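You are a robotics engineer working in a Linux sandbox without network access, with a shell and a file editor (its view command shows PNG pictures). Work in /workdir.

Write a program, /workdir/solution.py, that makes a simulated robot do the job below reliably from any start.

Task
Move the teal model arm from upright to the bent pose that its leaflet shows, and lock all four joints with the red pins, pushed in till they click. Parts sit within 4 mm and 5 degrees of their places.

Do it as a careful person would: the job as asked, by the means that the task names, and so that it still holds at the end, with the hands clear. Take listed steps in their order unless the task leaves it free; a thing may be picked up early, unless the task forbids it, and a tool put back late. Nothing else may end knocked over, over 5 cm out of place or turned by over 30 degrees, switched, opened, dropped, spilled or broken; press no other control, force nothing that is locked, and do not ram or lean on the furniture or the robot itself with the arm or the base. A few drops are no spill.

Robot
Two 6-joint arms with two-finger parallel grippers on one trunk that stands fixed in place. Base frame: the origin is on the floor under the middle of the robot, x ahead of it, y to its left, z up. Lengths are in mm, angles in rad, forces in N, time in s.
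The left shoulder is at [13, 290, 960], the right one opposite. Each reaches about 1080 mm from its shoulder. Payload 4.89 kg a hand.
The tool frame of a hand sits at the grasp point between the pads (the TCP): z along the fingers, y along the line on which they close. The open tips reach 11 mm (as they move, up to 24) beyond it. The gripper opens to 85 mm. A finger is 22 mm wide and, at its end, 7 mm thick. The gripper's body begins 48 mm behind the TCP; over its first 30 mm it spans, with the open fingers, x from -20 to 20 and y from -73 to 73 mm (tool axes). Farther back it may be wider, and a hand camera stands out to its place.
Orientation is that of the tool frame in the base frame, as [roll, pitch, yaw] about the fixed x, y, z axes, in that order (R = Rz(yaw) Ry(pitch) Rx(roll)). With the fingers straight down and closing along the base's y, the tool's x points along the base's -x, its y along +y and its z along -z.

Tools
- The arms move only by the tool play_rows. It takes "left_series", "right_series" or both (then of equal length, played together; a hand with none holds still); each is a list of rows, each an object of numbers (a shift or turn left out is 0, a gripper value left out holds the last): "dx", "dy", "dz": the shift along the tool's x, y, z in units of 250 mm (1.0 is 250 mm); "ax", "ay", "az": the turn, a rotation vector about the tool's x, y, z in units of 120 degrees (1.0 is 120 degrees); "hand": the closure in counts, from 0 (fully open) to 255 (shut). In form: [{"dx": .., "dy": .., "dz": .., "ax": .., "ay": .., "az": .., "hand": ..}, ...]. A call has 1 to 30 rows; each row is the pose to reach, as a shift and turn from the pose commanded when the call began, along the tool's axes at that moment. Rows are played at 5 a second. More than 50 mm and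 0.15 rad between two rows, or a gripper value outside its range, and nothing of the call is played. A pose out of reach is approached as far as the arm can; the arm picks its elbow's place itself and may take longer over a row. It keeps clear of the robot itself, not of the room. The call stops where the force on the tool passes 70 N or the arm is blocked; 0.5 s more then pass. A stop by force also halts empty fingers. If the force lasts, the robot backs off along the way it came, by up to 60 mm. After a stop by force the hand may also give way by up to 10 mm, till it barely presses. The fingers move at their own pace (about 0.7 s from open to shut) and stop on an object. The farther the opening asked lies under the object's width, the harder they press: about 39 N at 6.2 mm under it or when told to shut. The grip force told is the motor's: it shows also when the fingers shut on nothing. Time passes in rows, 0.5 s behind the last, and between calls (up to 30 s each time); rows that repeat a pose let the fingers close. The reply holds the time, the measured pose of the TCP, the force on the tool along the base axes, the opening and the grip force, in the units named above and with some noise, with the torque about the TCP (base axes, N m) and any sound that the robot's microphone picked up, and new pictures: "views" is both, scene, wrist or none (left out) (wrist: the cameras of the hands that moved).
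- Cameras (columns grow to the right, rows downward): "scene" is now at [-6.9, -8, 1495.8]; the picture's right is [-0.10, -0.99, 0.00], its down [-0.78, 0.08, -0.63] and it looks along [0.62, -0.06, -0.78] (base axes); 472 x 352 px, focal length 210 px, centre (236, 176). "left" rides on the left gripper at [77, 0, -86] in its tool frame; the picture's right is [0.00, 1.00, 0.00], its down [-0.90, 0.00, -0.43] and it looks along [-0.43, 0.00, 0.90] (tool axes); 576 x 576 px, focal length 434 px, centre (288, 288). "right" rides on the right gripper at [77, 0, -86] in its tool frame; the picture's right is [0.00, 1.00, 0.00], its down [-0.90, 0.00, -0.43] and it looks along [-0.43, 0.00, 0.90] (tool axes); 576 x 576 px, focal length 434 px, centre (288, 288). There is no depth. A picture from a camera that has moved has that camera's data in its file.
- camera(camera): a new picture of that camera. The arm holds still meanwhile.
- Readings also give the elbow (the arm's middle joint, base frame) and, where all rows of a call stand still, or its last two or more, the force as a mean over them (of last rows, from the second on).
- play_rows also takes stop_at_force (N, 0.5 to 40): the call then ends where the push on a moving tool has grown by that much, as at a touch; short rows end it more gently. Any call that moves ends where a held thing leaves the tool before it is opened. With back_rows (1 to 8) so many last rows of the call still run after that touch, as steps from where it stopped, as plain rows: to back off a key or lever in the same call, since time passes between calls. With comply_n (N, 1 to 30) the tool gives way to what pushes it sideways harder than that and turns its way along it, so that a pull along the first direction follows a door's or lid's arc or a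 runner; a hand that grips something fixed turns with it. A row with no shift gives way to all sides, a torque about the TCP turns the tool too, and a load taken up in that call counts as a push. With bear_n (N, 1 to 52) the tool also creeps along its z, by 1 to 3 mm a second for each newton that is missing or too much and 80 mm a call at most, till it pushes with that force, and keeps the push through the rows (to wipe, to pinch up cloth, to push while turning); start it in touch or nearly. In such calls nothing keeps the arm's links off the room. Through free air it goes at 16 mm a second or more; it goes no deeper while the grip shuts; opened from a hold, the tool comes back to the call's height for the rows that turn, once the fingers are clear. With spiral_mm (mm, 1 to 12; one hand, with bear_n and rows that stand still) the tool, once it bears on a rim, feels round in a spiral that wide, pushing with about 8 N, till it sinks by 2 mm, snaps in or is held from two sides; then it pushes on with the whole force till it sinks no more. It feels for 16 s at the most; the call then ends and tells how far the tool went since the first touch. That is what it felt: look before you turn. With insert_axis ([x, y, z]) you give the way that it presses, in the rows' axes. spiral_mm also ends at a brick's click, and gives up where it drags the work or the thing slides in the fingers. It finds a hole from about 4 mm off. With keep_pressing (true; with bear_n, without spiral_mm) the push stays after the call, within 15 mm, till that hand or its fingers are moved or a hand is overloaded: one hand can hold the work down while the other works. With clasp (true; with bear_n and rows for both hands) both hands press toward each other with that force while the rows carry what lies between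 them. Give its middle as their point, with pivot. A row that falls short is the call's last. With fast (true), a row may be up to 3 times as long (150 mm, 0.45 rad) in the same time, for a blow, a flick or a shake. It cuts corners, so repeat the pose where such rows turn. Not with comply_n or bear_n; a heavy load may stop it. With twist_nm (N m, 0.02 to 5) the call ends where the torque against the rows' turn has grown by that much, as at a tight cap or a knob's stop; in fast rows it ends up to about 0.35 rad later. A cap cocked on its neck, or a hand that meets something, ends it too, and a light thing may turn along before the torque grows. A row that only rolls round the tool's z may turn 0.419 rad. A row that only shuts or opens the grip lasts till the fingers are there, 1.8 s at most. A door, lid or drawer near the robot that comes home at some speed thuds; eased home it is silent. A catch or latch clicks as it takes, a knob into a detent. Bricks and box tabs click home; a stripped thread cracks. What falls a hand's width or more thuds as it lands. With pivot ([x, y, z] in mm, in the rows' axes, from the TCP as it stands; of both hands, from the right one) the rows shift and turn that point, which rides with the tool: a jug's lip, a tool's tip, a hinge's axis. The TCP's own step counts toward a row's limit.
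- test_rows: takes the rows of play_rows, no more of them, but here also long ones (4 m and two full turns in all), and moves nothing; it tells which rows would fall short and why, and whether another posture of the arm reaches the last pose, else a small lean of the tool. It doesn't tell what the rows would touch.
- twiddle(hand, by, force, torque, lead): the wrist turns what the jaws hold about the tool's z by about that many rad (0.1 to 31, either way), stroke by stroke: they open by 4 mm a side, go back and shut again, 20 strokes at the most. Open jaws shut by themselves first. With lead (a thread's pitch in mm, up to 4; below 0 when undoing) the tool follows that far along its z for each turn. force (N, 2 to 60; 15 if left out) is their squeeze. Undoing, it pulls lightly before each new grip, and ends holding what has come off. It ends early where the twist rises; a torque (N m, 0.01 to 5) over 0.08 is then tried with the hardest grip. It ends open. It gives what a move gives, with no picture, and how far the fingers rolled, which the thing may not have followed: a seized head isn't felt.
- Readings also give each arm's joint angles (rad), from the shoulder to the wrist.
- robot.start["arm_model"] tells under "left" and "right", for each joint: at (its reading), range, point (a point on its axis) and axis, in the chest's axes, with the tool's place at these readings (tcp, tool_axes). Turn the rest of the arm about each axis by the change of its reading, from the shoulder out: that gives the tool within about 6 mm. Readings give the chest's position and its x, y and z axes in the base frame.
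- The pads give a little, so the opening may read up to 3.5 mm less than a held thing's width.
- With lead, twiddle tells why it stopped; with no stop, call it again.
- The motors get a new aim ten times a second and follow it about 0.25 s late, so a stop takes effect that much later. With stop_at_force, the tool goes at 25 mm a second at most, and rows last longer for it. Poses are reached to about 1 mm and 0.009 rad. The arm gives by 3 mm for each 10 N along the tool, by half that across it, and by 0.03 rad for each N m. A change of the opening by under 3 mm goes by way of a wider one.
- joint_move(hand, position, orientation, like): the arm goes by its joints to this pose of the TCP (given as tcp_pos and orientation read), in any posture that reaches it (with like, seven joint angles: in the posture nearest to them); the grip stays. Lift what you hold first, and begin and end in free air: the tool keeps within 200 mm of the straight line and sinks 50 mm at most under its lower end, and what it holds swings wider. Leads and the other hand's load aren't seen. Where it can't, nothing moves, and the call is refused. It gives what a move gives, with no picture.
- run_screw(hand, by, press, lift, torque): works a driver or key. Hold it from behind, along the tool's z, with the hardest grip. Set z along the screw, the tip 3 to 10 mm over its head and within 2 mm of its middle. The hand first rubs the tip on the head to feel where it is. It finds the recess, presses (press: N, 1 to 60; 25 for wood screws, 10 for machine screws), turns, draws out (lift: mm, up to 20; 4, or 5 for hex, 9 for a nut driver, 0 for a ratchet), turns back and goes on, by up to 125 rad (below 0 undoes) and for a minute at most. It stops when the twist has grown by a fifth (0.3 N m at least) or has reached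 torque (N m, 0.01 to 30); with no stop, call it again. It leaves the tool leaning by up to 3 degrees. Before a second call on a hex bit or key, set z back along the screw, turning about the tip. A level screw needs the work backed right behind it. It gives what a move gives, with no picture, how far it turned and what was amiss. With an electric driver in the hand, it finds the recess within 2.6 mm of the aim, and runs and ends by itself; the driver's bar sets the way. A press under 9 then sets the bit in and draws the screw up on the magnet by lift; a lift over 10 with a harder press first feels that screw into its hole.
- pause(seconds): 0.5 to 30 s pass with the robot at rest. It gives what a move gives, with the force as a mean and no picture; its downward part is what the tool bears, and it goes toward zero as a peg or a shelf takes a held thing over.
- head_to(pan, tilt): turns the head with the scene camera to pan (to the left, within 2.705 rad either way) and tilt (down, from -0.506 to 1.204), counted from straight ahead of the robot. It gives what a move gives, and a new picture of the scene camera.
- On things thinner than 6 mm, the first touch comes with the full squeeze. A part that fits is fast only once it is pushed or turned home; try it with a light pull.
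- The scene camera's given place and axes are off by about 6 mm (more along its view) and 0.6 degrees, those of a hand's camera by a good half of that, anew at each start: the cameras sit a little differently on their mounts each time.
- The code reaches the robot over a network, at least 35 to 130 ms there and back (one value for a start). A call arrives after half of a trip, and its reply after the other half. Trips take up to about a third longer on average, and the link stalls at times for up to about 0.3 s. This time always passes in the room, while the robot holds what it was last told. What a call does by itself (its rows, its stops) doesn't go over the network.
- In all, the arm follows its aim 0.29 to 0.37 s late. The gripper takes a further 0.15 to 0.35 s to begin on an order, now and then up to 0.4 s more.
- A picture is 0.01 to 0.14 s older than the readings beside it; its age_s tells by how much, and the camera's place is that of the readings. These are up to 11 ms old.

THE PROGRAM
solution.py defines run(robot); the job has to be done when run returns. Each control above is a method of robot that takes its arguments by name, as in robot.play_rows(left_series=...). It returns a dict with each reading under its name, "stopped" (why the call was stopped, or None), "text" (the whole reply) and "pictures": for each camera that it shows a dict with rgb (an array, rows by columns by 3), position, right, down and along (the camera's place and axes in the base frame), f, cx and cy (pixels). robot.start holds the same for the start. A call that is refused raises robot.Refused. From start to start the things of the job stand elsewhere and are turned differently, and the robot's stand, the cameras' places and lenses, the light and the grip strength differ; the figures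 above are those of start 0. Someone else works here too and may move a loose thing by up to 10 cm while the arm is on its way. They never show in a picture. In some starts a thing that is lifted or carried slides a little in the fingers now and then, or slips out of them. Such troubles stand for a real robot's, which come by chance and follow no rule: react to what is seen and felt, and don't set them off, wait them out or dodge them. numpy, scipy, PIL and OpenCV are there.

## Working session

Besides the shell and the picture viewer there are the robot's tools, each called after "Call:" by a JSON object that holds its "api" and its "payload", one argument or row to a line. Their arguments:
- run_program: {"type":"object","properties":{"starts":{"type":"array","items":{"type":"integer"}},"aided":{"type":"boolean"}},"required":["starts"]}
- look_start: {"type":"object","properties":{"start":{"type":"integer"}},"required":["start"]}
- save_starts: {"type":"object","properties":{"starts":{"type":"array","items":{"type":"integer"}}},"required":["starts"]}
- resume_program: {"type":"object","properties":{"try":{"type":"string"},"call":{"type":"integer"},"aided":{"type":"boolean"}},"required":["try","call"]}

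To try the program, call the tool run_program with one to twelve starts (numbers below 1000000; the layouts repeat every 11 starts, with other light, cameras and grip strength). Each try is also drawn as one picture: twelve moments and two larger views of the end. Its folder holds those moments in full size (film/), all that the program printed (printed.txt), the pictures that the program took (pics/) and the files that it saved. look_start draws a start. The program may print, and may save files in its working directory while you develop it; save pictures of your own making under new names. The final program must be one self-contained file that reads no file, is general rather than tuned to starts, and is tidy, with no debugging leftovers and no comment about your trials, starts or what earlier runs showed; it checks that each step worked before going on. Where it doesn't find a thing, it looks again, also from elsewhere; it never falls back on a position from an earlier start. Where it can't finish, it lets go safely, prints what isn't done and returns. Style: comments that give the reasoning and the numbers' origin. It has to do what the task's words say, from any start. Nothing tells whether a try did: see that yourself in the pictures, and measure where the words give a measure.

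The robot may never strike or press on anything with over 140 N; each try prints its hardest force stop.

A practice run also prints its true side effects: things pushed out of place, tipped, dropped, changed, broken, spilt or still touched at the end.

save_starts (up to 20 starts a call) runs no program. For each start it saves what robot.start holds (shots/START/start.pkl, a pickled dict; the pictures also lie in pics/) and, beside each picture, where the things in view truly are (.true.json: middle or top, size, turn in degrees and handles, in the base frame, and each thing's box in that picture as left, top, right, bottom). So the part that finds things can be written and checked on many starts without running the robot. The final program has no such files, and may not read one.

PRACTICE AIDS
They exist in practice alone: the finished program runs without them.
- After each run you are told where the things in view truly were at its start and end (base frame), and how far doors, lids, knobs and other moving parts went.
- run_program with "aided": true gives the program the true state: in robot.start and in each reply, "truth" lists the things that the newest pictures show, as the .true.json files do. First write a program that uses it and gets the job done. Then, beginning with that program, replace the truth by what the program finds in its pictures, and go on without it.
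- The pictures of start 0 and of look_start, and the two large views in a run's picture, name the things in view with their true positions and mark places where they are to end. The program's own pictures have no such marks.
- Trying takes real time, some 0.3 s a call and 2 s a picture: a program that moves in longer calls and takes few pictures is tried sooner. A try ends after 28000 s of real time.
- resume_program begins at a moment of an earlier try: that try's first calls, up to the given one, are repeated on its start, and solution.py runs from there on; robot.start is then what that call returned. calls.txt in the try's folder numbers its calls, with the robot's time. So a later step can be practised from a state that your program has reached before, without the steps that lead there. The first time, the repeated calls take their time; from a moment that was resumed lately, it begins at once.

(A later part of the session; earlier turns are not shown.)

```bash
cd /workdir/dev; ls; wc -l src/*.py; cat build.sh; cat harness.py; ls /workdir
```

```text
build.sh
e1.py
ed.py
env.py
exp1.py
exp2.py
exp3.py
exp4.py
fitdims.py
fitdims2.py
geo.py
harness.py
kin.py
lib0.py
lib1.py
mc.py
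mc2.py
mock.py
mounts.pkl
rect.py
rep.py
sl.sh
slips.py
src
t1.py
t10.py
t11.py
t12.py
t13.py
t2.py
t3.py
t4.py
t5.py
t6.py
t7.py
t8.py
t9.py
trk.py
u.py
   54 src/00_head.py
  139 src/10_arm.py
  138 src/20_picture.py
  246 src/30_model.py
  145 src/40_pin.py
  180 src/50_room.py
  160 src/60_job.py
   75 src/62_bend.py
  214 src/64_fetch.py
  171 src/66_set.py
 1522 total
cd /workdir/dev; cat src/*.py $1 harness.py > ../solution.py; python -m py_compile ../solution.py


# ---- development harness (not part of the final program)
import pickle as _pk, time as _tm, traceback as _tb
_LOG = open('log.txt', 'w'); _ERR = open('err.txt', 'w'); _PICS = []; _T = [0]
def log(*a): print(*[np.round(x, 2).tolist() if isinstance(x, np.ndarray) else (round(float(x), 2) if isinstance(x, (float, np.floating)) else x) for x in a], file=_LOG, flush=True)
class _Proxy:
    def __init__(s, r): s.r = r; s.start = r.start; s.Refused = r.Refused; s.last = dict(r.start); s.truth = r.start.get('truth'); s.n = 0
    def __getattr__(s, name):
        def call(**k):
            import sys
            f = sys._getframe(1); names = []
            while f and len(names) < 5:
                if f.f_code.co_name not in ('play', 'move', 'picture', 'look', '<module>', '<listcomp>', '<genexpr>'): names.append(f.f_code.co_name)
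                if f.f_code.co_name == 'run': break
                f = f.f_back
            who = '<'.join(names[:3]); s.n += 1
            r = getattr(s.r, name)(**k); s.last.update(r)
            if r.get('truth'): s.truth = r['truth']
            if name == 'play_rows':
                h = 'left' if 'left_series' in k else 'right'
                cmd = s.__dict__.setdefault('cmd', {}); w = k[h + '_series'][-1]; meas = np.array(r[h + '_tcp_pos']); mrot = Rotation.from_euler('xyz', r[h + '_orientation']).as_matrix()
                cp, cr = cmd.get(h) or (np.array(s.start[h + '_tcp_pos']), Rotation.from_euler('xyz', s.start[h + '_orientation']).as_matrix())
                cmd[h] = (meas, mrot) if r['stopped'] or 'bear_n' in k else (cp + cr @ [w['dx'], w['dy'], w['dz']] * 250, cr @ turn(np.array([w['ax'], w['ay'], w['az']]) * 120 * DEG))
                print(s.n, h[0], who.split('<')[0], int(bool(r['stopped'])), *np.round(np.array([w['dx'], w['dy'], w['dz']]) @ cr.T * 250, 2), *np.round(meas - cmd[h][0], 2), file=_ERR, flush=True)
                extra = [l for l in r['text'].split('\n') if not l.startswith(('left_', 'right_', 'chest', 'head', 't:', 'right joints', 'left joints', 'stopped'))]
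                log(f'#{s.n} t={r["t"]:.0f}', h[0], who, len(k[h + '_series']), r[h + '_tcp_pos'], 'F', r[h + '_ft_force'], 'w', r[h + '_grip_width'], (r['stopped'] or '')[:60], *[e[:150] for e in extra])
            for c, p in (r.get('pictures') or {}).items():
                h = c if c != 'scene' else 'right'
                _PICS.append(dict({k: v for k, v in p.items() if k != 'rgb'}, png=cv2.imencode('.png', p['rgb'], [cv2.IMWRITE_PNG_COMPRESSION, 1])[1], cam=c, tag=who, truth=r.get('truth'), width=s.last[h + '_grip_width'],
                                  tcp=(np.array(s.last[h + '_tcp_pos']), Rotation.from_euler('xyz', s.last[h + '_orientation']).as_matrix())))
                tr = r.get('truth') or []
                tp = _PICS[-1]['tcp']; inhand = [(np.array(x['centre']) - tp[0]) @ tp[1] for x in tr if x['name'] == 'lock pin' and norm(np.array(x['centre']) - tp[0]) < 45 and who.startswith('check')]
                if inhand: log('inhand head', inhand[0] - 12 * np.array([.643, 0, .766]))
                log(f'#{s.n} pic', len(_PICS) - 1, c, who, ' '.join(x['name'][10] + str(x.get('now')) if 'model arm' in x['name'] else '(%d,%d,%d y%d t%d)' % (*x['centre'], x['yaw'], x['tilt']) for x in tr if 'model arm' in x['name'] or 'lock' in x['name']))
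            return r
        return call
_run = run
def run(robot):
    t0 = _tm.process_time()
    try: _run(_Proxy(robot))
    except Exception: log(_tb.format_exc()); print(_tb.format_exc()[-120:])
    finally: log('cpu', _tm.process_time() - t0); _pk.dump(_PICS, open('pics.pkl', 'wb'))
__pycache__
dev
pics
runs
shots
solution.py
start0
```

```bash
cd /workdir/dev; cat src/00_head.py src/10_arm.py src/20_picture.py
```

```text
"""Bend the teal model arm to its red marks and lock each joint with a red pin.

The leaflet's order is: turntable, pin, shoulder, pin, elbow, pin, wrist, pin.
The left hand turns the joints; the right hand watches, fetches and sets the pins.
Lengths are in mm, forces in N, angles in rad; vectors are in the base frame
unless a comment names another frame.
"""
import itertools
from collections import namedtuple
from functools import cached_property, lru_cache

import cv2
import numpy as np
from scipy import ndimage
from scipy.optimize import least_squares
from scipy.spatial.transform import Rotation

X, Y, Z = np.eye(3)
DEG = np.pi / 180


class Failed(Exception):
    """A step could not be done; the text says which."""


def norm(v):
    return np.linalg.norm(v, axis=-1)


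def unit(v):
    v = np.asarray(v, float)
    return v / (norm(v)[..., None] + 1e-12)


def turn(vector):
    return Rotation.from_rotvec(vector).as_matrix()


def rotvec(matrix):
    return Rotation.from_matrix(matrix).as_rotvec()


def circle(count):
    """Level unit vectors, evenly spread."""
    angles = np.arange(count) * 2 * np.pi / count
    return np.c_[np.cos(angles), np.sin(angles), 0 * angles]


def frame(z, x):
    """Axes (as columns) with this z, and with x as near to the given one as it can be."""
    z = unit(z)
    x = unit(x - z * (x @ z))
    return np.column_stack([x, np.cross(z, x), z])


# ---------------------------------------------------------------- the robot's arms

def tip_reach(opening):
    """How far the fingertips reach beyond the TCP; they swing forward as they close."""
    return float(np.interp(opening, [18, 28, 40, 60, 85], [24.3, 23.8, 22.6, 19, 11]))


class Arm:
    """One arm: its readings, its kinematics and moves given as poses in the base frame."""

    MOVING = [0, 1, 3, 4, 5, 6]  # the third of the seven readings is no joint

    def __init__(self, robot, side, readings):
        self.robot, self.side, self.readings = robot, side, readings
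        model = readings["arm_model"][side]
        origin = np.array(readings["chest position"])
        axes = np.array(readings["chest axes"])
        self.rest = np.array(model["at"])[self.MOVING]
        self.points = origin + np.array(model["point"])[self.MOVING] @ axes
        self.axes = np.array(model["axis"])[self.MOVING] @ axes
        self.rest_tcp = origin + np.array(model["tcp"]) @ axes
        self.rest_axes = (np.array(model["tool_axes"]) @ axes).T
        self.stopped = None
        self.snapped = False  # the microphone's word for a pin's click
        self.load = None  # the pin in the fingers, in the tool's frame
        self.load_width = 0
        self.dropped = False  # a pin has left the fingers by itself

    def read(self, name):
        return np.array(self.readings[f"{self.side}_{name}"], float)

    @property
    def pose(self):
        return self.read("tcp_pos"), Rotation.from_euler("xyz", self.read("orientation")).as_matrix()

    @property
    def opening(self):
        return float(self.read("grip_width"))

    @property
    def lost(self):
        return "left the tool" in (self.stopped or "")

    def holds(self):
        """Whether the pin is still there; the opening reads up to 3.5 mm under the held width."""
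        if self.load and (self.lost or not -4 < self.opening - self.load_width < 2.5):
            self.load, self.dropped = None, True
        return self.load is not None

    def forward(self, joints):
        """TCP, tool axes, and each joint's point and axis at these joint angles."""
        rot, shift, points, axes = np.eye(3), np.zeros(3), [], []
        for point, axis, step in zip(self.points, self.axes, turn(self.axes * (joints - self.rest)[:, None])):
            points.append(rot @ point + shift)
            axes.append(rot @ axis)
            shift = shift + rot @ (point - step @ point)
            rot = rot @ step
        return rot @ self.rest_tcp + shift, rot @ self.rest_axes, np.array(points), np.array(axes)

    def inverse(self, p, rot):
        """Joint angles for a pose in the posture the arm started in, or None."""
        joints = self.rest.copy()
        for _ in range(40):
            tcp, now, points, axes = self.forward(joints)
            # Position and pointing only (300 mm weigh as 1 rad); the last joint is the roll.
            error = np.r_[(p - tcp) / 300, rot[:, 2] - now[:, 2]]
            if norm(error) < 1e-3:
                joints[5] += rotvec(rot @ now.T) @ axes[5]
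                joints[5] = (joints[5] + np.pi) % (2 * np.pi) - np.pi
                # The roll ends at 3.05; the wrist is singular at 0 and meets the forearm past 2.6.
                return joints if abs(joints[5]) < 2.95 and 0.25 < joints[4] < 2.5 else None
            jac = np.r_[np.cross(axes, tcp - points).T / 300, np.cross(axes, now[:, 2]).T][:, :5]
            step = np.linalg.solve(jac.T @ jac + 1e-4 * np.eye(5), jac.T @ error)
            joints[:5] += step * min(1, 0.4 / abs(step).max())
        return None

    def line(self, start, goal, step):
        """Rows along a straight line, or None if out of reach. The tool turns as it would if
        the joints moved evenly, which takes the roll round the way that its range allows."""
        (p0, r0), (p1, r1) = start, goal
        angle = norm(rotvec(r1 @ r0.T))
        if angle < 0.1:
            count = int(norm(p1 - p0) / step) + 1
            return [(p0 + (p1 - p0) * s, turn(rotvec(r1 @ r0.T) * s) @ r0) for s in np.arange(1, count + 1) / count]
        here = norm(p0 - self.pose[0]) < 1e-6 and np.allclose(r0, self.pose[1])
        q0 = self.read("joint angles")[self.MOVING] if here else self.inverse(p0, r0)
        q1 = self.inverse(p1, r1)
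        if q0 is None or q1 is None:
            return None
        off0, off1 = (rotvec(r @ self.forward(q)[1].T) for r, q in ((r0, q0), (r1, q1)))
        count = int(max(norm(p1 - p0) / step, angle / 0.13)) + 1
        while True:
            rows = [(p0 + (p1 - p0) * s, turn(off0 + (off1 - off0) * s) @ self.forward(q0 + (q1 - q0) * s)[1])
                    for s in np.arange(count + 1) / count]
            largest = max(norm(rotvec(b[1] @ a[1].T)) for a, b in zip(rows, rows[1:]))
            if largest < 0.14:  # a row may turn 0.15 rad
                return rows[1:]
            count = int(count * largest / 0.135) + 1

    def play(self, poses, opening=None, **options):
        """Play the poses as rows, 30 to a call; True unless a call was stopped."""
        base = self.pose
        for first in range(0, len(poses), 30):
            rows = []
            for p, rot in poses[first:first + 30]:
                values = np.r_[base[1].T @ (p - base[0]) / 250, rotvec(base[1].T @ rot) / (120 * DEG)]
                rows.append(dict(zip(("dx", "dy", "dz", "ax", "ay", "az"), values.tolist())))
                if opening is not None:  # 255 counts close 85.3 mm
                    rows[-1]["hand"] = int(np.clip(round(255 * (1 - opening / 85.3)), 0, 255))
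            reply = self.robot.play_rows(**{self.side + "_series": rows}, **options)
            self.readings.update(reply)
            self.stopped = reply["stopped"]
            self.snapped |= "snap" in reply["text"]
            if self.stopped:
                return False
            base = p, rot
        return True

    def move(self, p, rot=None, step=40, **options):
        """A straight move; the last pose is repeated because the arm follows 0.3 s late."""
        rows = self.line(self.pose, (p, self.pose[1] if rot is None else rot), step)
        if rows is None:
            raise Failed(f"a pose is out of the {self.side} arm's reach")
        return self.play(rows + rows[-1:], **options)

    def settle(self, p, rot, within=0.9, **options):
        """The joints stick and slip by about 1 mm, so aim again until the reading is near."""
        for _ in range(4):
            if norm(p - self.pose[0]) < within and norm(rotvec(rot @ self.pose[1].T)) < 0.015:
                break
            if not self.move(p, rot, **options):
                return False
        return True

    def grip(self, opening):
        """The fingers need up to 0.75 s to begin and 0.7 s to travel."""
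        self.play([self.pose] * 4, opening)


# ---------------------------------------------------------------- pictures

# Hue is ((G + B) / 2 - R) over brightness: near +1 on teal, below -1 on red, and
# within 0.3 of zero on table, paper and steel whatever the light's colour.
TEAL, RED = 0.35, -0.55


class Picture:
    """A picture with its camera. `mount` is the camera's error on its mount (three shifts
    and three turns in its own axes), shared by its pictures and refined as the job goes on."""

    def __init__(self, data, mount, hand=None, fingers=()):
        self.rgb = data["rgb"].astype(np.float32)
        self.position = np.array(data["position"], float)
        self.axes = np.column_stack([data["right"], data["down"], data["along"]])
        self.focal, self.centre = data["f"], np.array([data["cx"], data["cy"]])
        self.size = np.array(self.rgb.shape[1::-1])
        self.mount, self.hand, self.fingers = mount, hand, fingers
        self.tint = self.rgb @ np.float32([-1, 0.5, 0.5])
        self.hue = self.tint / (self.rgb.mean(2) + 12)  # 12 keeps noise in the dark from counting

    def view(self, mount=None):
        mount = self.mount if mount is None else mount
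        return self.position + self.axes @ mount[:3], self.axes @ turn(mount[3:])

    def project(self, points, mount=None):
        eye, axes = self.view(mount)
        local = (points - eye) @ axes
        return self.centre + self.focal * local[..., :2] / np.maximum(local[..., 2:], 1)

    def rays(self, pixels):
        flat = (np.asarray(pixels, float) - self.centre) / self.focal
        return unit(np.concatenate([flat, np.ones_like(flat[..., :1])], -1) @ self.view()[1].T)

    def at_height(self, pixel, z):
        eye, ray = self.view()[0], self.rays(pixel)
        return eye + ray * (z - eye[2]) / min(ray[2], -1e-3)

    def inside(self, pixels, border=0):
        return ((pixels > border) & (pixels < self.size - border)).all(-1)

    @staticmethod
    def sample(image, pixels):
        """Interpolated values; a pixel's middle lies at +0.5."""
        if image.ndim == 3:
            return np.stack([Picture.sample(image[..., k], pixels) for k in range(3)], -1)
        return ndimage.map_coordinates(image, [pixels[..., 1] - 0.5, pixels[..., 0] - 0.5], order=1)

    @cached_property
    def red(self):
        return ndimage.binary_fill_holes(ndimage.binary_opening(self.hue < RED, iterations=2))

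    @cached_property
    def red_outline(self):
        """Points on the rims of the red patches, each where the colour is halfway from the
        patch's to that beside it."""
        rows, cols = np.nonzero(self.red & ~ndimage.binary_erosion(self.red))
        slope = [ndimage.gaussian_filter(self.red.astype(np.float32), 2, order=o)[rows, cols] for o in ((0, 1), (1, 0))]
        outward = -unit(np.stack(slope, -1))
        pixels = np.c_[cols, rows] + 0.5 + outward / 2
        colours = self.sample(self.rgb, pixels[:, None] + outward[:, None] * np.linspace(-2.5, 2.5, 11)[:, None])
        change = colours[:, -1] - colours[:, 0]
        share = np.einsum("nsc,nc->ns", colours - colours[:, :1], change) / (norm(change)[:, None] ** 2 + 1)
        shift = 3.2 - np.clip(share, 0, 1).sum(1) * 0.5  # 2.75 px, and 0.45 for the rim's shade
        return (pixels + outward * shift[:, None])[(norm(change) > 12) & self.inside(pixels, 4)]

    @cached_property
    def yellow(self):
        """How yellow each pixel is; -1 where it is dark or strongly coloured."""
        smooth = cv2.GaussianBlur(self.rgb, (0, 0), 1.2)
        plain = (abs(self.hue) < 0.4) & (smooth.mean(2) > 18)
        return np.where(plain, (smooth[..., 1] - smooth[..., 2]) / (smooth.sum(2) + 6), -1)

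    @cached_property
    def beige(self):
        """How yellow the table is in this light, if it fills much of the picture."""
        lit = self.yellow[(self.yellow > -1) & (self.rgb.mean(2) > 55)]
        return np.percentile(lit, 70) if len(lit) else 1

    @cached_property
    def table_colour(self):
        """The mask of the bare table, which is about 0.03 yellower than paper, steel or grey."""
        return self.yellow > self.beige - 0.016

    def cover(self, solids, grow):
        """The mask of pixels that these solids, grown by some mm, may hide."""
        mask = np.zeros(self.hue.shape, np.uint8)
        for solid in solids:
            outline = np.clip(self.project(solid.corners(grow)), -5000, 5000).astype(np.int32)
            cv2.fillConvexPoly(mask, cv2.convexHull(outline), 1)
        return mask > 0


class Solid:
    """A box, or a cylinder about its own z, given by its middle, axes and half sizes."""

    def __init__(self, middle, half, axes=np.eye(3), cylinder=False):
        self.middle, self.half = np.array(middle, float), np.array(half, float)
        self.axes, self.cylinder = axes, cylinder

    @classmethod
    def between(cls, low, high):
        return cls(np.add(low, high) / 2, abs(np.subtract(high, low)) / 2)

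    @classmethod
    def rod(cls, start, end, radius):
        along = np.subtract(end, start, dtype=float)
        axes = frame(along, np.eye(3)[abs(along).argmin()])
        return cls(np.add(start, end) / 2, (radius, radius, norm(along) / 2), axes, True)

    def placed(self, origin, axes):
        return Solid(origin + axes @ self.middle, self.half, axes @ self.axes, self.cylinder)

    def corners(self, grow=0):
        if self.cylinder:
            signs = np.r_[circle(16) - Z, circle(16) + Z]
        else:
            signs = np.array(list(itertools.product((-1, 1), repeat=3)))
        return self.middle + (signs * (self.half + grow)) @ self.axes.T

    def skin(self, spacing):
        """Points on the surface, corners included."""
        ticks = [np.linspace(-1, 1, int(2 * h / spacing) + 2) for h in self.half]
        grid = np.array(list(itertools.product(*ticks)))
        grid = grid[abs(grid).max(1) > 0.999]
        if self.cylinder:
            grid[:, :2] /= np.maximum(norm(grid[:, :2]), 1)[:, None]
        return self.middle + (grid * self.half) @ self.axes.T

    def distance(self, points):
        local = abs((points - self.middle) @ self.axes)
        if self.cylinder:
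            over = np.stack([norm(local[..., :2]), local[..., 2]], -1) - self.half[1:]
        else:
            over = local - self.half
        return norm(np.maximum(over, 0)) + np.minimum(over.max(-1), 0)
```

```bash
cd /workdir/dev; cat src/30_model.py src/40_pin.py
```

```text
# ---------------------------------------------------------------- the model arm

# Its frame stands on the table under the turntable's axis, x to its back, y to its left.
# Parts: 0 base, 1 turntable, 2 upper link, 3 forearm, 4 hand. A link's frame lies on its
# pivot and mid-plane, z along it. All sizes were measured in the hand cameras' pictures.
JOINTS = ("turntable", "shoulder", "elbow", "wrist")
BENT = np.array([0, 35, 75, 70]) * DEG  # where the leaflet's red marks are
RANGES = np.array([(-20, 65), (-15, 55), (-15, 95), (-15, 90)]) * DEG
PIVOTS = np.array([(12, 0, 88), (-10, 0, 86), (-10, 0, 82)], float)  # each in the part before
PLATE_HALF, PLATE_TOP = 70, 8
DRUM_RADIUS, DISC_BOTTOM, DISC_TOP = 54.7, 38.6, 47
DISC_BUSH = np.array([-33.5, -31.4, 50])  # the middle of each bush's mouth
LINK_BUSH = np.array([-7.2, 0, 24])
BUSH_RADIUS, HUB_RADIUS, HUB_FACE = 7.45, 10.45, -6.2
LINK_HALF, LINK_FACE = 15.8, -4
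DIAL_RADIUS, DIAL_FACE = 36, 6
MARK_HALF, MARK_FROM, MARK_TO = 1.9, 27, 35.4


def model_edges():
    """Points on the model's coloured edges. Each row: part; kind (0 teal inside, 1 teal
    outside, 2 red inside); the point on the near and on the far rim; the outward normal;
    the tangent."""
    rows = []

    def add(part, kind, axes, near, far, points, normals):
        axes = np.array(axes)
        for point, normal in zip(points @ axes[:2], normals @ axes[:2]):
            rows.append((part, kind, *(point + near * axes[2]), *(point + far * axes[2]),
                         *normal, *np.cross(axes[2], normal)))

    def arc(middle, radius, count, first=0, last=360):
        angles = (first + (last - first) * (np.arange(count) + 0.5) / count) * DEG
        normals = np.c_[np.cos(angles), np.sin(angles)]
        return middle + radius * normals, normals

    def sides(start, end, half, count):
        along = unit(np.subtract(end, start))
        normals = np.repeat([(along[1], -along[0]), (-along[1], along[0])], count, 0)
        return np.tile(np.linspace(start, end, count), (2, 1)) + half * normals, normals

    front, top = (Y, Z, X), (X, Y, Z)
    for k, pivot in enumerate(PIVOTS):
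        add(2 + k, 0, front, LINK_FACE, -LINK_FACE, *sides((0, 2), (0, 28), LINK_HALF, 10))
        for first in (180, 305):
            add(2 + k, 0, front, LINK_FACE, -LINK_FACE, *arc(0, LINK_HALF, 4, first, first + 55))
        add(2 + k, 1, front, LINK_FACE, LINK_BUSH[0], *arc(LINK_BUSH[1:], BUSH_RADIUS, 20))
        add(2 + k, 1, front, LINK_FACE, HUB_FACE, *arc(0, HUB_RADIUS, 20))
        out = -np.array([np.sin(BENT[k + 1]), np.cos(BENT[k + 1])])
        face = pivot[0] + DIAL_FACE
        add(1 + k, 2, front, face, face,
            *sides(pivot[1:] + out * (MARK_FROM + 2), pivot[1:] + out * (MARK_TO - 2), MARK_HALF, 3))
    add(1, 0, top, DISC_TOP, DISC_BOTTOM, *arc(0, DRUM_RADIUS, 60))
    add(1, 1, top, DISC_TOP, DISC_BUSH[2], *arc(DISC_BUSH[:2], BUSH_RADIUS, 20))
    add(1, 2, top, DISC_TOP, DISC_TOP, *sides((-44, 0), (-53, 0), MARK_HALF, 5))
    add(0, 2, front, -DRUM_RADIUS - 1, -DRUM_RADIUS - 1, *sides((0, 30), (0, 36), MARK_HALF, 5))
    return np.array(rows)


def model_solids():
    """The model's bulk, part by part, for keeping clear of it."""
    def dial(pivot):
        return Solid.rod(pivot + X * DIAL_FACE, pivot + X * (DIAL_FACE + 8), DIAL_RADIUS)

    def link(length):
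        return [Solid.between((LINK_FACE, -LINK_HALF, -20), (-LINK_FACE, LINK_HALF, length)),
                Solid.between((-9, -7, -30), (4, 7, 31))]  # pointer, hub bolt and bush

    bolts = [Solid.rod((x, y, 0), (x, y, 14), 6) for x in (-58, 58) for y in (-58, 58)]
    return [[Solid.between((-PLATE_HALF, -PLATE_HALF, 0), (PLATE_HALF, PLATE_HALF, PLATE_TOP)), *bolts],
            [Solid.rod((0, 0, 0), Z * DISC_TOP, DRUM_RADIUS + 1),
             Solid.between((15, -33, DISC_TOP), (33, 33, 88)), dial(PIVOTS[0])],
            [*link(55), dial(PIVOTS[1])],
            [*link(55), dial(PIVOTS[2])],
            [*link(43), Solid.between((-7, -27, 43), (7, 27, 58)), Solid.between((-5, -22, 58), (5, 22, 90))]]


class Model:
    """Where the model stands and how it is bent, estimated together with the hand cameras'
    mounts. The state: x, y, z, yaw; four joint angles; the right mount; the left mount."""

    MOUNTS = {"right": slice(8, 14), "left": slice(14, 20)}

    def __init__(self):
        self.state = np.zeros(20)
        mount = [3, 3, 3, 0.007, 0.007, 0.007]  # as the robot's description gives them
        self.covariance = np.diag(np.square([20, 20, 20, 0.3, 0.3, 0.03, 0.03, 0.03] + mount + mount))
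        self.edges, self.parts = model_edges(), model_solids()
        self.pinned = []

    @property
    def angles(self):
        return self.state[4:8]

    @property
    def table(self):
        return self.state[2]

    def frames(self, state=None):
        state = self.state if state is None else state
        turns = turn(np.array([Z * state[3], Z * state[4], -X * state[5], -X * state[6], -X * state[7]]))
        origins, axes = [state[:3].copy()] * 2, [turns[0], turns[0] @ turns[1]]
        for pivot, bend in zip(PIVOTS, turns[2:]):
            origins.append(origins[-1] + axes[-1] @ pivot)
            axes.append(axes[-1] @ bend)
        return np.array(origins), np.array(axes)

    def point(self, local, part=0):
        origins, axes = self.frames()
        return origins[part] + axes[part] @ local

    def direction(self, local, part=0):
        return self.frames()[1][part] @ local

    def seat(self, joint):
        """The pose of a pin that is home in this joint's bush, its collar on the mouth."""
        mouth, inward = (LINK_BUSH, X) if joint else (DISC_BUSH, -Z)
        return Pin(self.point(mouth - inward * COLLAR_END, joint + 1), self.direction(inward, joint + 1))

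    def solids(self):
        placed = [s.placed(o, r) for part, o, r in zip(self.parts, *self.frames()) for s in part]
        return placed + [s for joint in self.pinned for s in self.seat(joint).solids()[:2]]

    def placed_edges(self, state):
        """Near points, far points, normals and tangents of the edges in the base frame."""
        origins, axes = (v[self.edges[:, 0].astype(int)] for v in self.frames(state))
        near, far, normal, tangent = np.einsum("nij,nkj->kni", axes, self.edges[:, 2:].reshape(-1, 4, 3))
        return origins + near, origins + far, normal, tangent

    def agreement(self, state, pictures, parts):
        """A coarse score: the edges of these parts have their colours 1.5 mm to either side."""
        near, _, normal, _ = self.placed_edges(state)
        use = np.isin(self.edges[:, 0], parts)
        kind, score = self.edges[use, 1], 0
        for picture in pictures:
            inner, outer = (picture.sample(picture.hue, picture.project((near + normal * s)[use])) for s in (-1.5, 1.5))
            score += np.select([kind == 0, kind == 1], [(inner > TEAL) & (outer < TEAL), (outer > TEAL) & (inner < TEAL)],
                               (inner < RED) & (outer > RED)).sum()
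        return score

    def scan(self, pictures, step, values, parts):
        """Move the state along `step` by the value that agrees best with the pictures."""
        scores = [self.agreement(self.state + step * v, pictures, parts) for v in values]
        scores = ndimage.gaussian_filter1d(np.array(scores, float), 1) - 1e-3 * abs(values)
        self.state += step * values[scores.argmax()]

    def rough_fit(self, pictures):
        """Place the upright model, from any heading, so that points just inside its teal
        faces fall on teal and points just outside them do not."""
        ring = np.array([(np.cos(a), np.sin(a), 0) for a in np.arange(85, 276, 8) * DEG])  # the links hide the rest
        pivots = np.cumsum(PIVOTS, 0)
        inner, outer = (np.r_[ring * radius + Z * height,
                              [p + (LINK_FACE, y, z) for p in pivots for y in (-half, half) for z in range(-5, 30, 8)]]
                        for radius, height, half in ((51, DISC_TOP, 13), (60, DISC_BOTTOM, 22)))
        # How far each pixel is from teal and from not teal; a finger may hide either.
        depths = [[ndimage.distance_transform_edt(mask & ~p.cover(p.fingers, 3)) for mask in (p.hue < TEAL, p.hue > TEAL)]
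                  for p in pictures]
        start = self.state[:3].copy()

        def misplaced(x):
            rot = turn(Z * x[3])
            return np.concatenate([picture.sample(depth, picture.project(start + x[:3] + points @ rot.T))
                                   for picture, pair in zip(pictures, depths)
                                   for depth, points in zip(pair, (inner, outer))] + [x[:3] / 5])

        limits = np.array([35, 35, 35, 4])  # the first sighting is good to about 15 mm
        fits = [least_squares(misplaced, (0, 0, 0, heading), bounds=(-limits, limits), loss="cauchy", f_scale=6,
                              x_scale=(1, 1, 1, 0.02), max_nfev=40)
                for heading in np.arange(-60, 101, 20) * DEG]
        best = min(fits, key=lambda fit: fit.cost).x
        self.state[:5] = *(start + best[:3]), 0, best[3]

    def match(self, picture, state, reach):
        """Find each edge point's edge within `reach` px along its normal in the picture."""
        near, far, normal, tangent = self.placed_edges(state)
        mount = state[self.MOUNTS[picture.hand]]
        eye, axes = picture.view(mount)
        use_far = (np.einsum("ni,ni->n", normal, eye - near) > 0) == (self.edges[:, 1] != 1)
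        points = np.where(use_far[:, None], far, near)
        pixels = picture.project(points, mount)
        across = unit(picture.project(points + tangent * 0.1, mount) - pixels)[:, ::-1] * (1, -1)
        across *= np.sign(np.einsum("ni,ni->n", across, picture.project(points + normal * 0.1, mount) - pixels))[:, None]
        steps = np.arange(-reach - 4, reach + 4.1, 0.5)
        line = pixels[:, None] + across[:, None] * steps[:, None]
        kind = self.edges[:, 1:2]
        slope = np.gradient(picture.sample(picture.tint, line), axis=1) * np.where(kind == 0, -1, 1)
        hue = picture.sample(picture.hue, line)
        inner, outer = np.roll(hue, 5, 1), np.roll(hue, -5, 1)
        fitting = np.select([kind == 0, kind == 1], [(inner > TEAL) & (abs(outer) < TEAL), (outer > TEAL) & (abs(inner) < TEAL)],
                            (inner < RED) & (outer > -TEAL))
        strength = np.where(fitting & (abs(steps) <= reach), slope, 0)
        # The edge lies at the centroid of the slope's peak.
        window = np.clip(strength.argmax(1)[:, None] + np.arange(-5, 6), 0, len(steps) - 1)
        peak = np.maximum(np.take_along_axis(slope, window, 1) - 0.2 * strength.max(1)[:, None], 0)
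        shift = (peak * steps[window]).sum(1) / (peak.sum(1) + 1e-9)
        found = (strength.max(1) > 1.5) & picture.inside(pixels, 8) & ((points - eye) @ axes[:, 2] > 30)
        return found, use_far, pixels + across * shift[:, None], across

    def update(self, pictures, reaches=(6, 3, 2)):
        """Refine the state by the pictures' edges, as a Kalman filter would. Returns for each
        part how many edge points agree to within a pixel."""
        # Each picture's own pose may be off too: 0.2 mm and 0.7 mrad.
        jitter = np.tile([0.2] * 3 + [0.0007] * 3, len(pictures))
        prior = np.r_[self.state, 0 * jitter]
        known = np.diag(np.r_[np.zeros(20), jitter ** -2])
        known[:20, :20] = np.linalg.inv(self.covariance)

        def residuals(x):
            near, far = self.placed_edges(x)[:2]
            values = []
            for picture, own, (found, use_far, seen, across) in zip(pictures, x[20:].reshape(-1, 6), matches):
                pixels = picture.project(np.where(use_far[:, None], far, near), x[self.MOUNTS[picture.hand]] + own)
                values.append(np.einsum("ni,ni->n", pixels - seen, across)[found])
            return np.concatenate(values)

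        x = prior.copy()
        for reach in reaches:
            matches = [self.match(picture, x, reach) for picture in pictures]
            for _ in range(4):
                off = residuals(x)
                jac = np.stack([residuals(x + d) - off for d in np.eye(len(x)) * 1e-5], 1) / 1e-5
                # An edge is good to 0.8 px, counting its neighbours' shared error.
                weight = 1 / 0.8 ** 2 / (1 + (off / (0.3 * reach)) ** 2)
                information = jac.T @ (jac * weight[:, None]) + known
                x -= np.linalg.solve(information, jac.T @ (weight * off) + known @ (x - prior))
        self.state[:] = x[:20]
        self.covariance = np.linalg.inv(information)[:20, :20]
        parts = np.concatenate([self.edges[m[0], 0] for m in matches]).astype(int)
        return np.bincount(parts[abs(residuals(x)) < 1], minlength=5)

    def loosen(self, spreads):
        """The joints may have moved by about this much since the last picture."""
        self.covariance[4:8, 4:8] += np.diag(np.square(spreads) * np.ones(4))


def teal_spot(picture):
    """The pixel in the middle of the widest teal patch, which is the turntable, or None.
    Teal has little red and as much blue as green, unlike the robot's caps or a green label."""
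    red, green, blue = np.moveaxis(picture.rgb, 2, 0)
    mask = (picture.hue > TEAL) & (red < 0.58 * green) & (abs(blue - green) < 0.085 * (blue + green) + 1)
    depth = ndimage.distance_transform_edt(ndimage.binary_closing(mask))
    row, col = np.unravel_index(depth.argmax(), depth.shape)
    # A disc of 55 mm, half hidden and a metre away, still is 15 mrad deep.
    return np.array([col, row]) + 0.5 if depth.max() > 0.015 * picture.focal else None


# ---------------------------------------------------------------- the pins

# A pin, along its axis from the middle of its head: a red head and collar, then steel.
HEAD_RADIUS, HEAD_HALF, BEVEL = 9.0, 12.0, 2.0
COLLAR_RADIUS, COLLAR_END = 6.5, 16.0
SHAFT_RADIUS, TIP = 3.0, 36.0
HOLDER_TOP = 28  # the pin holder is the highest loose thing on the table


class Pin:
    """A pin's pose: the middle of its head, and its axis towards the tip."""

    def __init__(self, head, axis, match=0.0):
        self.head, self.axis, self.match = head, unit(axis), match

    def at(self, along):
        return self.head + self.axis * along

    def placed(self, origin, axes):
        return Pin(origin + axes @ self.head, axes @ self.axis)

    def seen_from(self, origin, axes):
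        return Pin((self.head - origin) @ axes, self.axis @ axes)

    def solids(self):
        return [Solid.rod(self.at(-HEAD_HALF), self.at(HEAD_HALF), HEAD_RADIUS),
                Solid.rod(self.at(HEAD_HALF), self.at(COLLAR_END), COLLAR_RADIUS),
                Solid.rod(self.at(COLLAR_END), self.at(TIP), SHAFT_RADIUS)]

    def miss(self, eye, rays):
        """By how many mm each ray passes the red part (negative: through it). Seen along a
        ray, a convex part's distance is the most by which the ray lies beyond one of its
        tangents; the tangents are tried every 7.5 degrees."""
        offset = eye - self.head
        side = np.cross(rays, self.axis)
        sine = norm(side)[:, None]
        side = unit(side)
        across, along = abs(side @ offset)[:, None], (np.cross(side, rays) @ offset)[:, None]
        angle = np.linspace(0, np.pi, 25)
        beyond = along * np.cos(angle) + across * np.sin(angle)
        axial = sine * np.cos(angle)
        radial = np.sqrt(1 - np.minimum(axial ** 2, 1))
        head = ((-HEAD_HALF, HEAD_RADIUS - 1), (1 - HEAD_HALF, HEAD_RADIUS),
                (HEAD_HALF - BEVEL, HEAD_RADIUS), (HEAD_HALF, COLLAR_RADIUS))
        collar = ((0, COLLAR_RADIUS), (COLLAR_END, COLLAR_RADIUS))
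        return np.min([(beyond - np.max([s * axial + r * radial for s, r in rims], 0)).max(1)
                       for rims in (head, collar)], 0)


def fit_pin(pictures, guess, loose, swing, axes=np.eye(3)):
    """Fit a pin to the red outlines. The head may leave the guess by about `loose` mm, and
    the axis by about `swing` rad, along each of the given axes. The result's `match` is the
    share of its rim that was found, in the picture with the least."""
    views = []
    for picture in pictures:
        eye, rays = picture.view()[0], picture.rays(picture.red_outline)
        rays = rays[norm(np.cross(rays, guess.at(2) - eye)) < 27]
        if len(rays) < 20:
            return Pin(guess.head, guess.axis)
        views.append((eye, rays, norm(guess.head - eye) / picture.focal))

    def pose(x):
        return Pin(guess.head + axes @ (x[:3] * loose), guess.axis + axes @ (x[3:] * swing))

    def misses(x):
        return np.concatenate([pose(x).miss(eye, rays[::len(rays) // 100 + 1]) for eye, rays, _ in views])

    x = np.zeros(6)
    for scale in (3, 2, 2, 1.2, 1.2, 0.7, 0.7, 0.4, 0.4, 0.25, 0.25, 0.25):
        scale = max(scale, 0.6 * max(pixel for _, _, pixel in views))
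        miss = misses(x)
        jac = np.stack([misses(x + d) - miss for d in np.eye(6) * 1e-3], 1) / 1e-3
        # Rims made by a finger or a neighbour lose their weight; errors of neighbouring
        # points go together, so four count as one.
        weight = 0.25 / scale ** 2 / (1 + (miss / scale / 1.5) ** 2) ** 2
        x -= np.linalg.solve(jac.T @ (jac * weight[:, None]) + np.eye(6), jac.T @ (weight * miss) + x)
    pin, shares = pose(x), []
    for eye, rays, pixel in views:
        rim = 57 + 29 * norm(np.cross(pin.axis, unit(pin.head - eye)))  # its length, end on to side on
        near = np.exp(-(pin.miss(eye, rays) / max(0.45, pixel)) ** 2).sum()
        shares.append(near * pixel * 1.1 / rim)  # rim points lie 1.1 px apart on average
    pin.match = min(shares)
    return pin


def fit_resting(pictures, guess, model):
    """Fit a pin that rests somewhere. If it nearly lies flat on the table or the model, or nearly
    stands on its head there, it does so exactly."""
    pin = fit_pin(pictures, guess, (4, 4, 5), (0.3, 0.3, 0.15))
    # One picture tells the distance only by the pin's size: to 3 per cent, or to 6 end on.
    if abs(pin.axis[2]) < 0.25:
        height, axis, swing, doubt = HEAD_RADIUS, pin.axis * (1, 1, 0), 0.2, 0.03
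    else:
        height, axis, swing, doubt = HEAD_HALF, Z, 0.01, 0.06
    height += support(model, pin.head)
    if pin.axis @ axis < 0.9 or abs(pin.head[2] - height) > doubt * norm(pin.head - pictures[-1].position):
        return pin
    head = pictures[-1].at_height(pictures[-1].project(pin.head), height)
    exact = fit_pin(pictures, Pin(head, axis), (3, 3, 0.3), (swing, swing, 0.01))
    return exact if exact.match > 0.8 * pin.match else pin


def support(model, point):
    """The height of what lies under this point: the turntable, the base plate, or the table."""
    local = (point - model.point(0 * Z)) @ model.frames()[1][0]
    if norm(local[:2]) < DRUM_RADIUS and local[2] > DISC_TOP / 2:
        return model.table + DISC_TOP
    return model.table + PLATE_TOP * (abs(local[:2]).max() < PLATE_HALF)


def pin_at(picture, pixel, floor, model):
    """The best fit to a red patch over a floor of this height. The pin lies, pointing any way,
    on the floor or on the holder; or it stands on its head, or on its tip against something."""
    def fitted(height, axis):
        return fit_pin([picture], Pin(picture.at_height(pixel, floor + height), axis), (6, 6, 5), (0.4, 0.4, 0.1))

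    lying = max((fitted(HEAD_RADIUS, axis) for axis in circle(8)), key=lambda fit: fit.match)
    others = [fitted(HOLDER_TOP + HEAD_RADIUS, lying.axis * (1, 1, 0)), fitted(HEAD_HALF, Z), fitted(TIP + 4, -Z)]
    return fit_resting([picture], max([lying] + others, key=lambda fit: fit.match + 0.08 * (fit is lying)), model)


def find_pins(picture, model):
    """The loose pins in a picture from above, widest red patch first."""
    depth = ndimage.distance_transform_edt(picture.red)
    depth[picture.cover([s for joint in model.pinned for s in model.seat(joint).solids()], 3)] = 0
    # Paper prints pins too, but has neither table nor plate around them.
    ground = (picture.table_colour | picture.cover(model.solids()[:1], 0)) * 1.0
    pins = []
    while depth.max() > 4:
        row, col = np.unravel_index(depth.argmax(), depth.shape)
        pixel = np.array([col, row]) + 0.5
        floor = max(support(model, picture.at_height(pixel, model.table + top + HEAD_RADIUS)) for top in (0, DISC_TOP))
        place = picture.at_height(pixel, floor + HEAD_RADIUS)
        radius = picture.focal * HEAD_RADIUS / norm(place - picture.view()[0])
        around = picture.sample(ground, picture.project(place + 40 * circle(24))).mean()
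        if 0.6 < depth.max() / radius < 1.7 and around > 0.15 and picture.inside(pixel, 2 * radius):
            pin = pin_at(picture, pixel, floor, model)
            if pin.match > 0.45 and all(norm(pin.head - other.head) > 14 for other in pins):
                pins.append(pin)
                depth[picture.cover(pin.solids(), 1)] = 0
        cv2.circle(depth, (int(col), int(row)), int(depth[row, col] + 4), 0, -1)
    return pins
```

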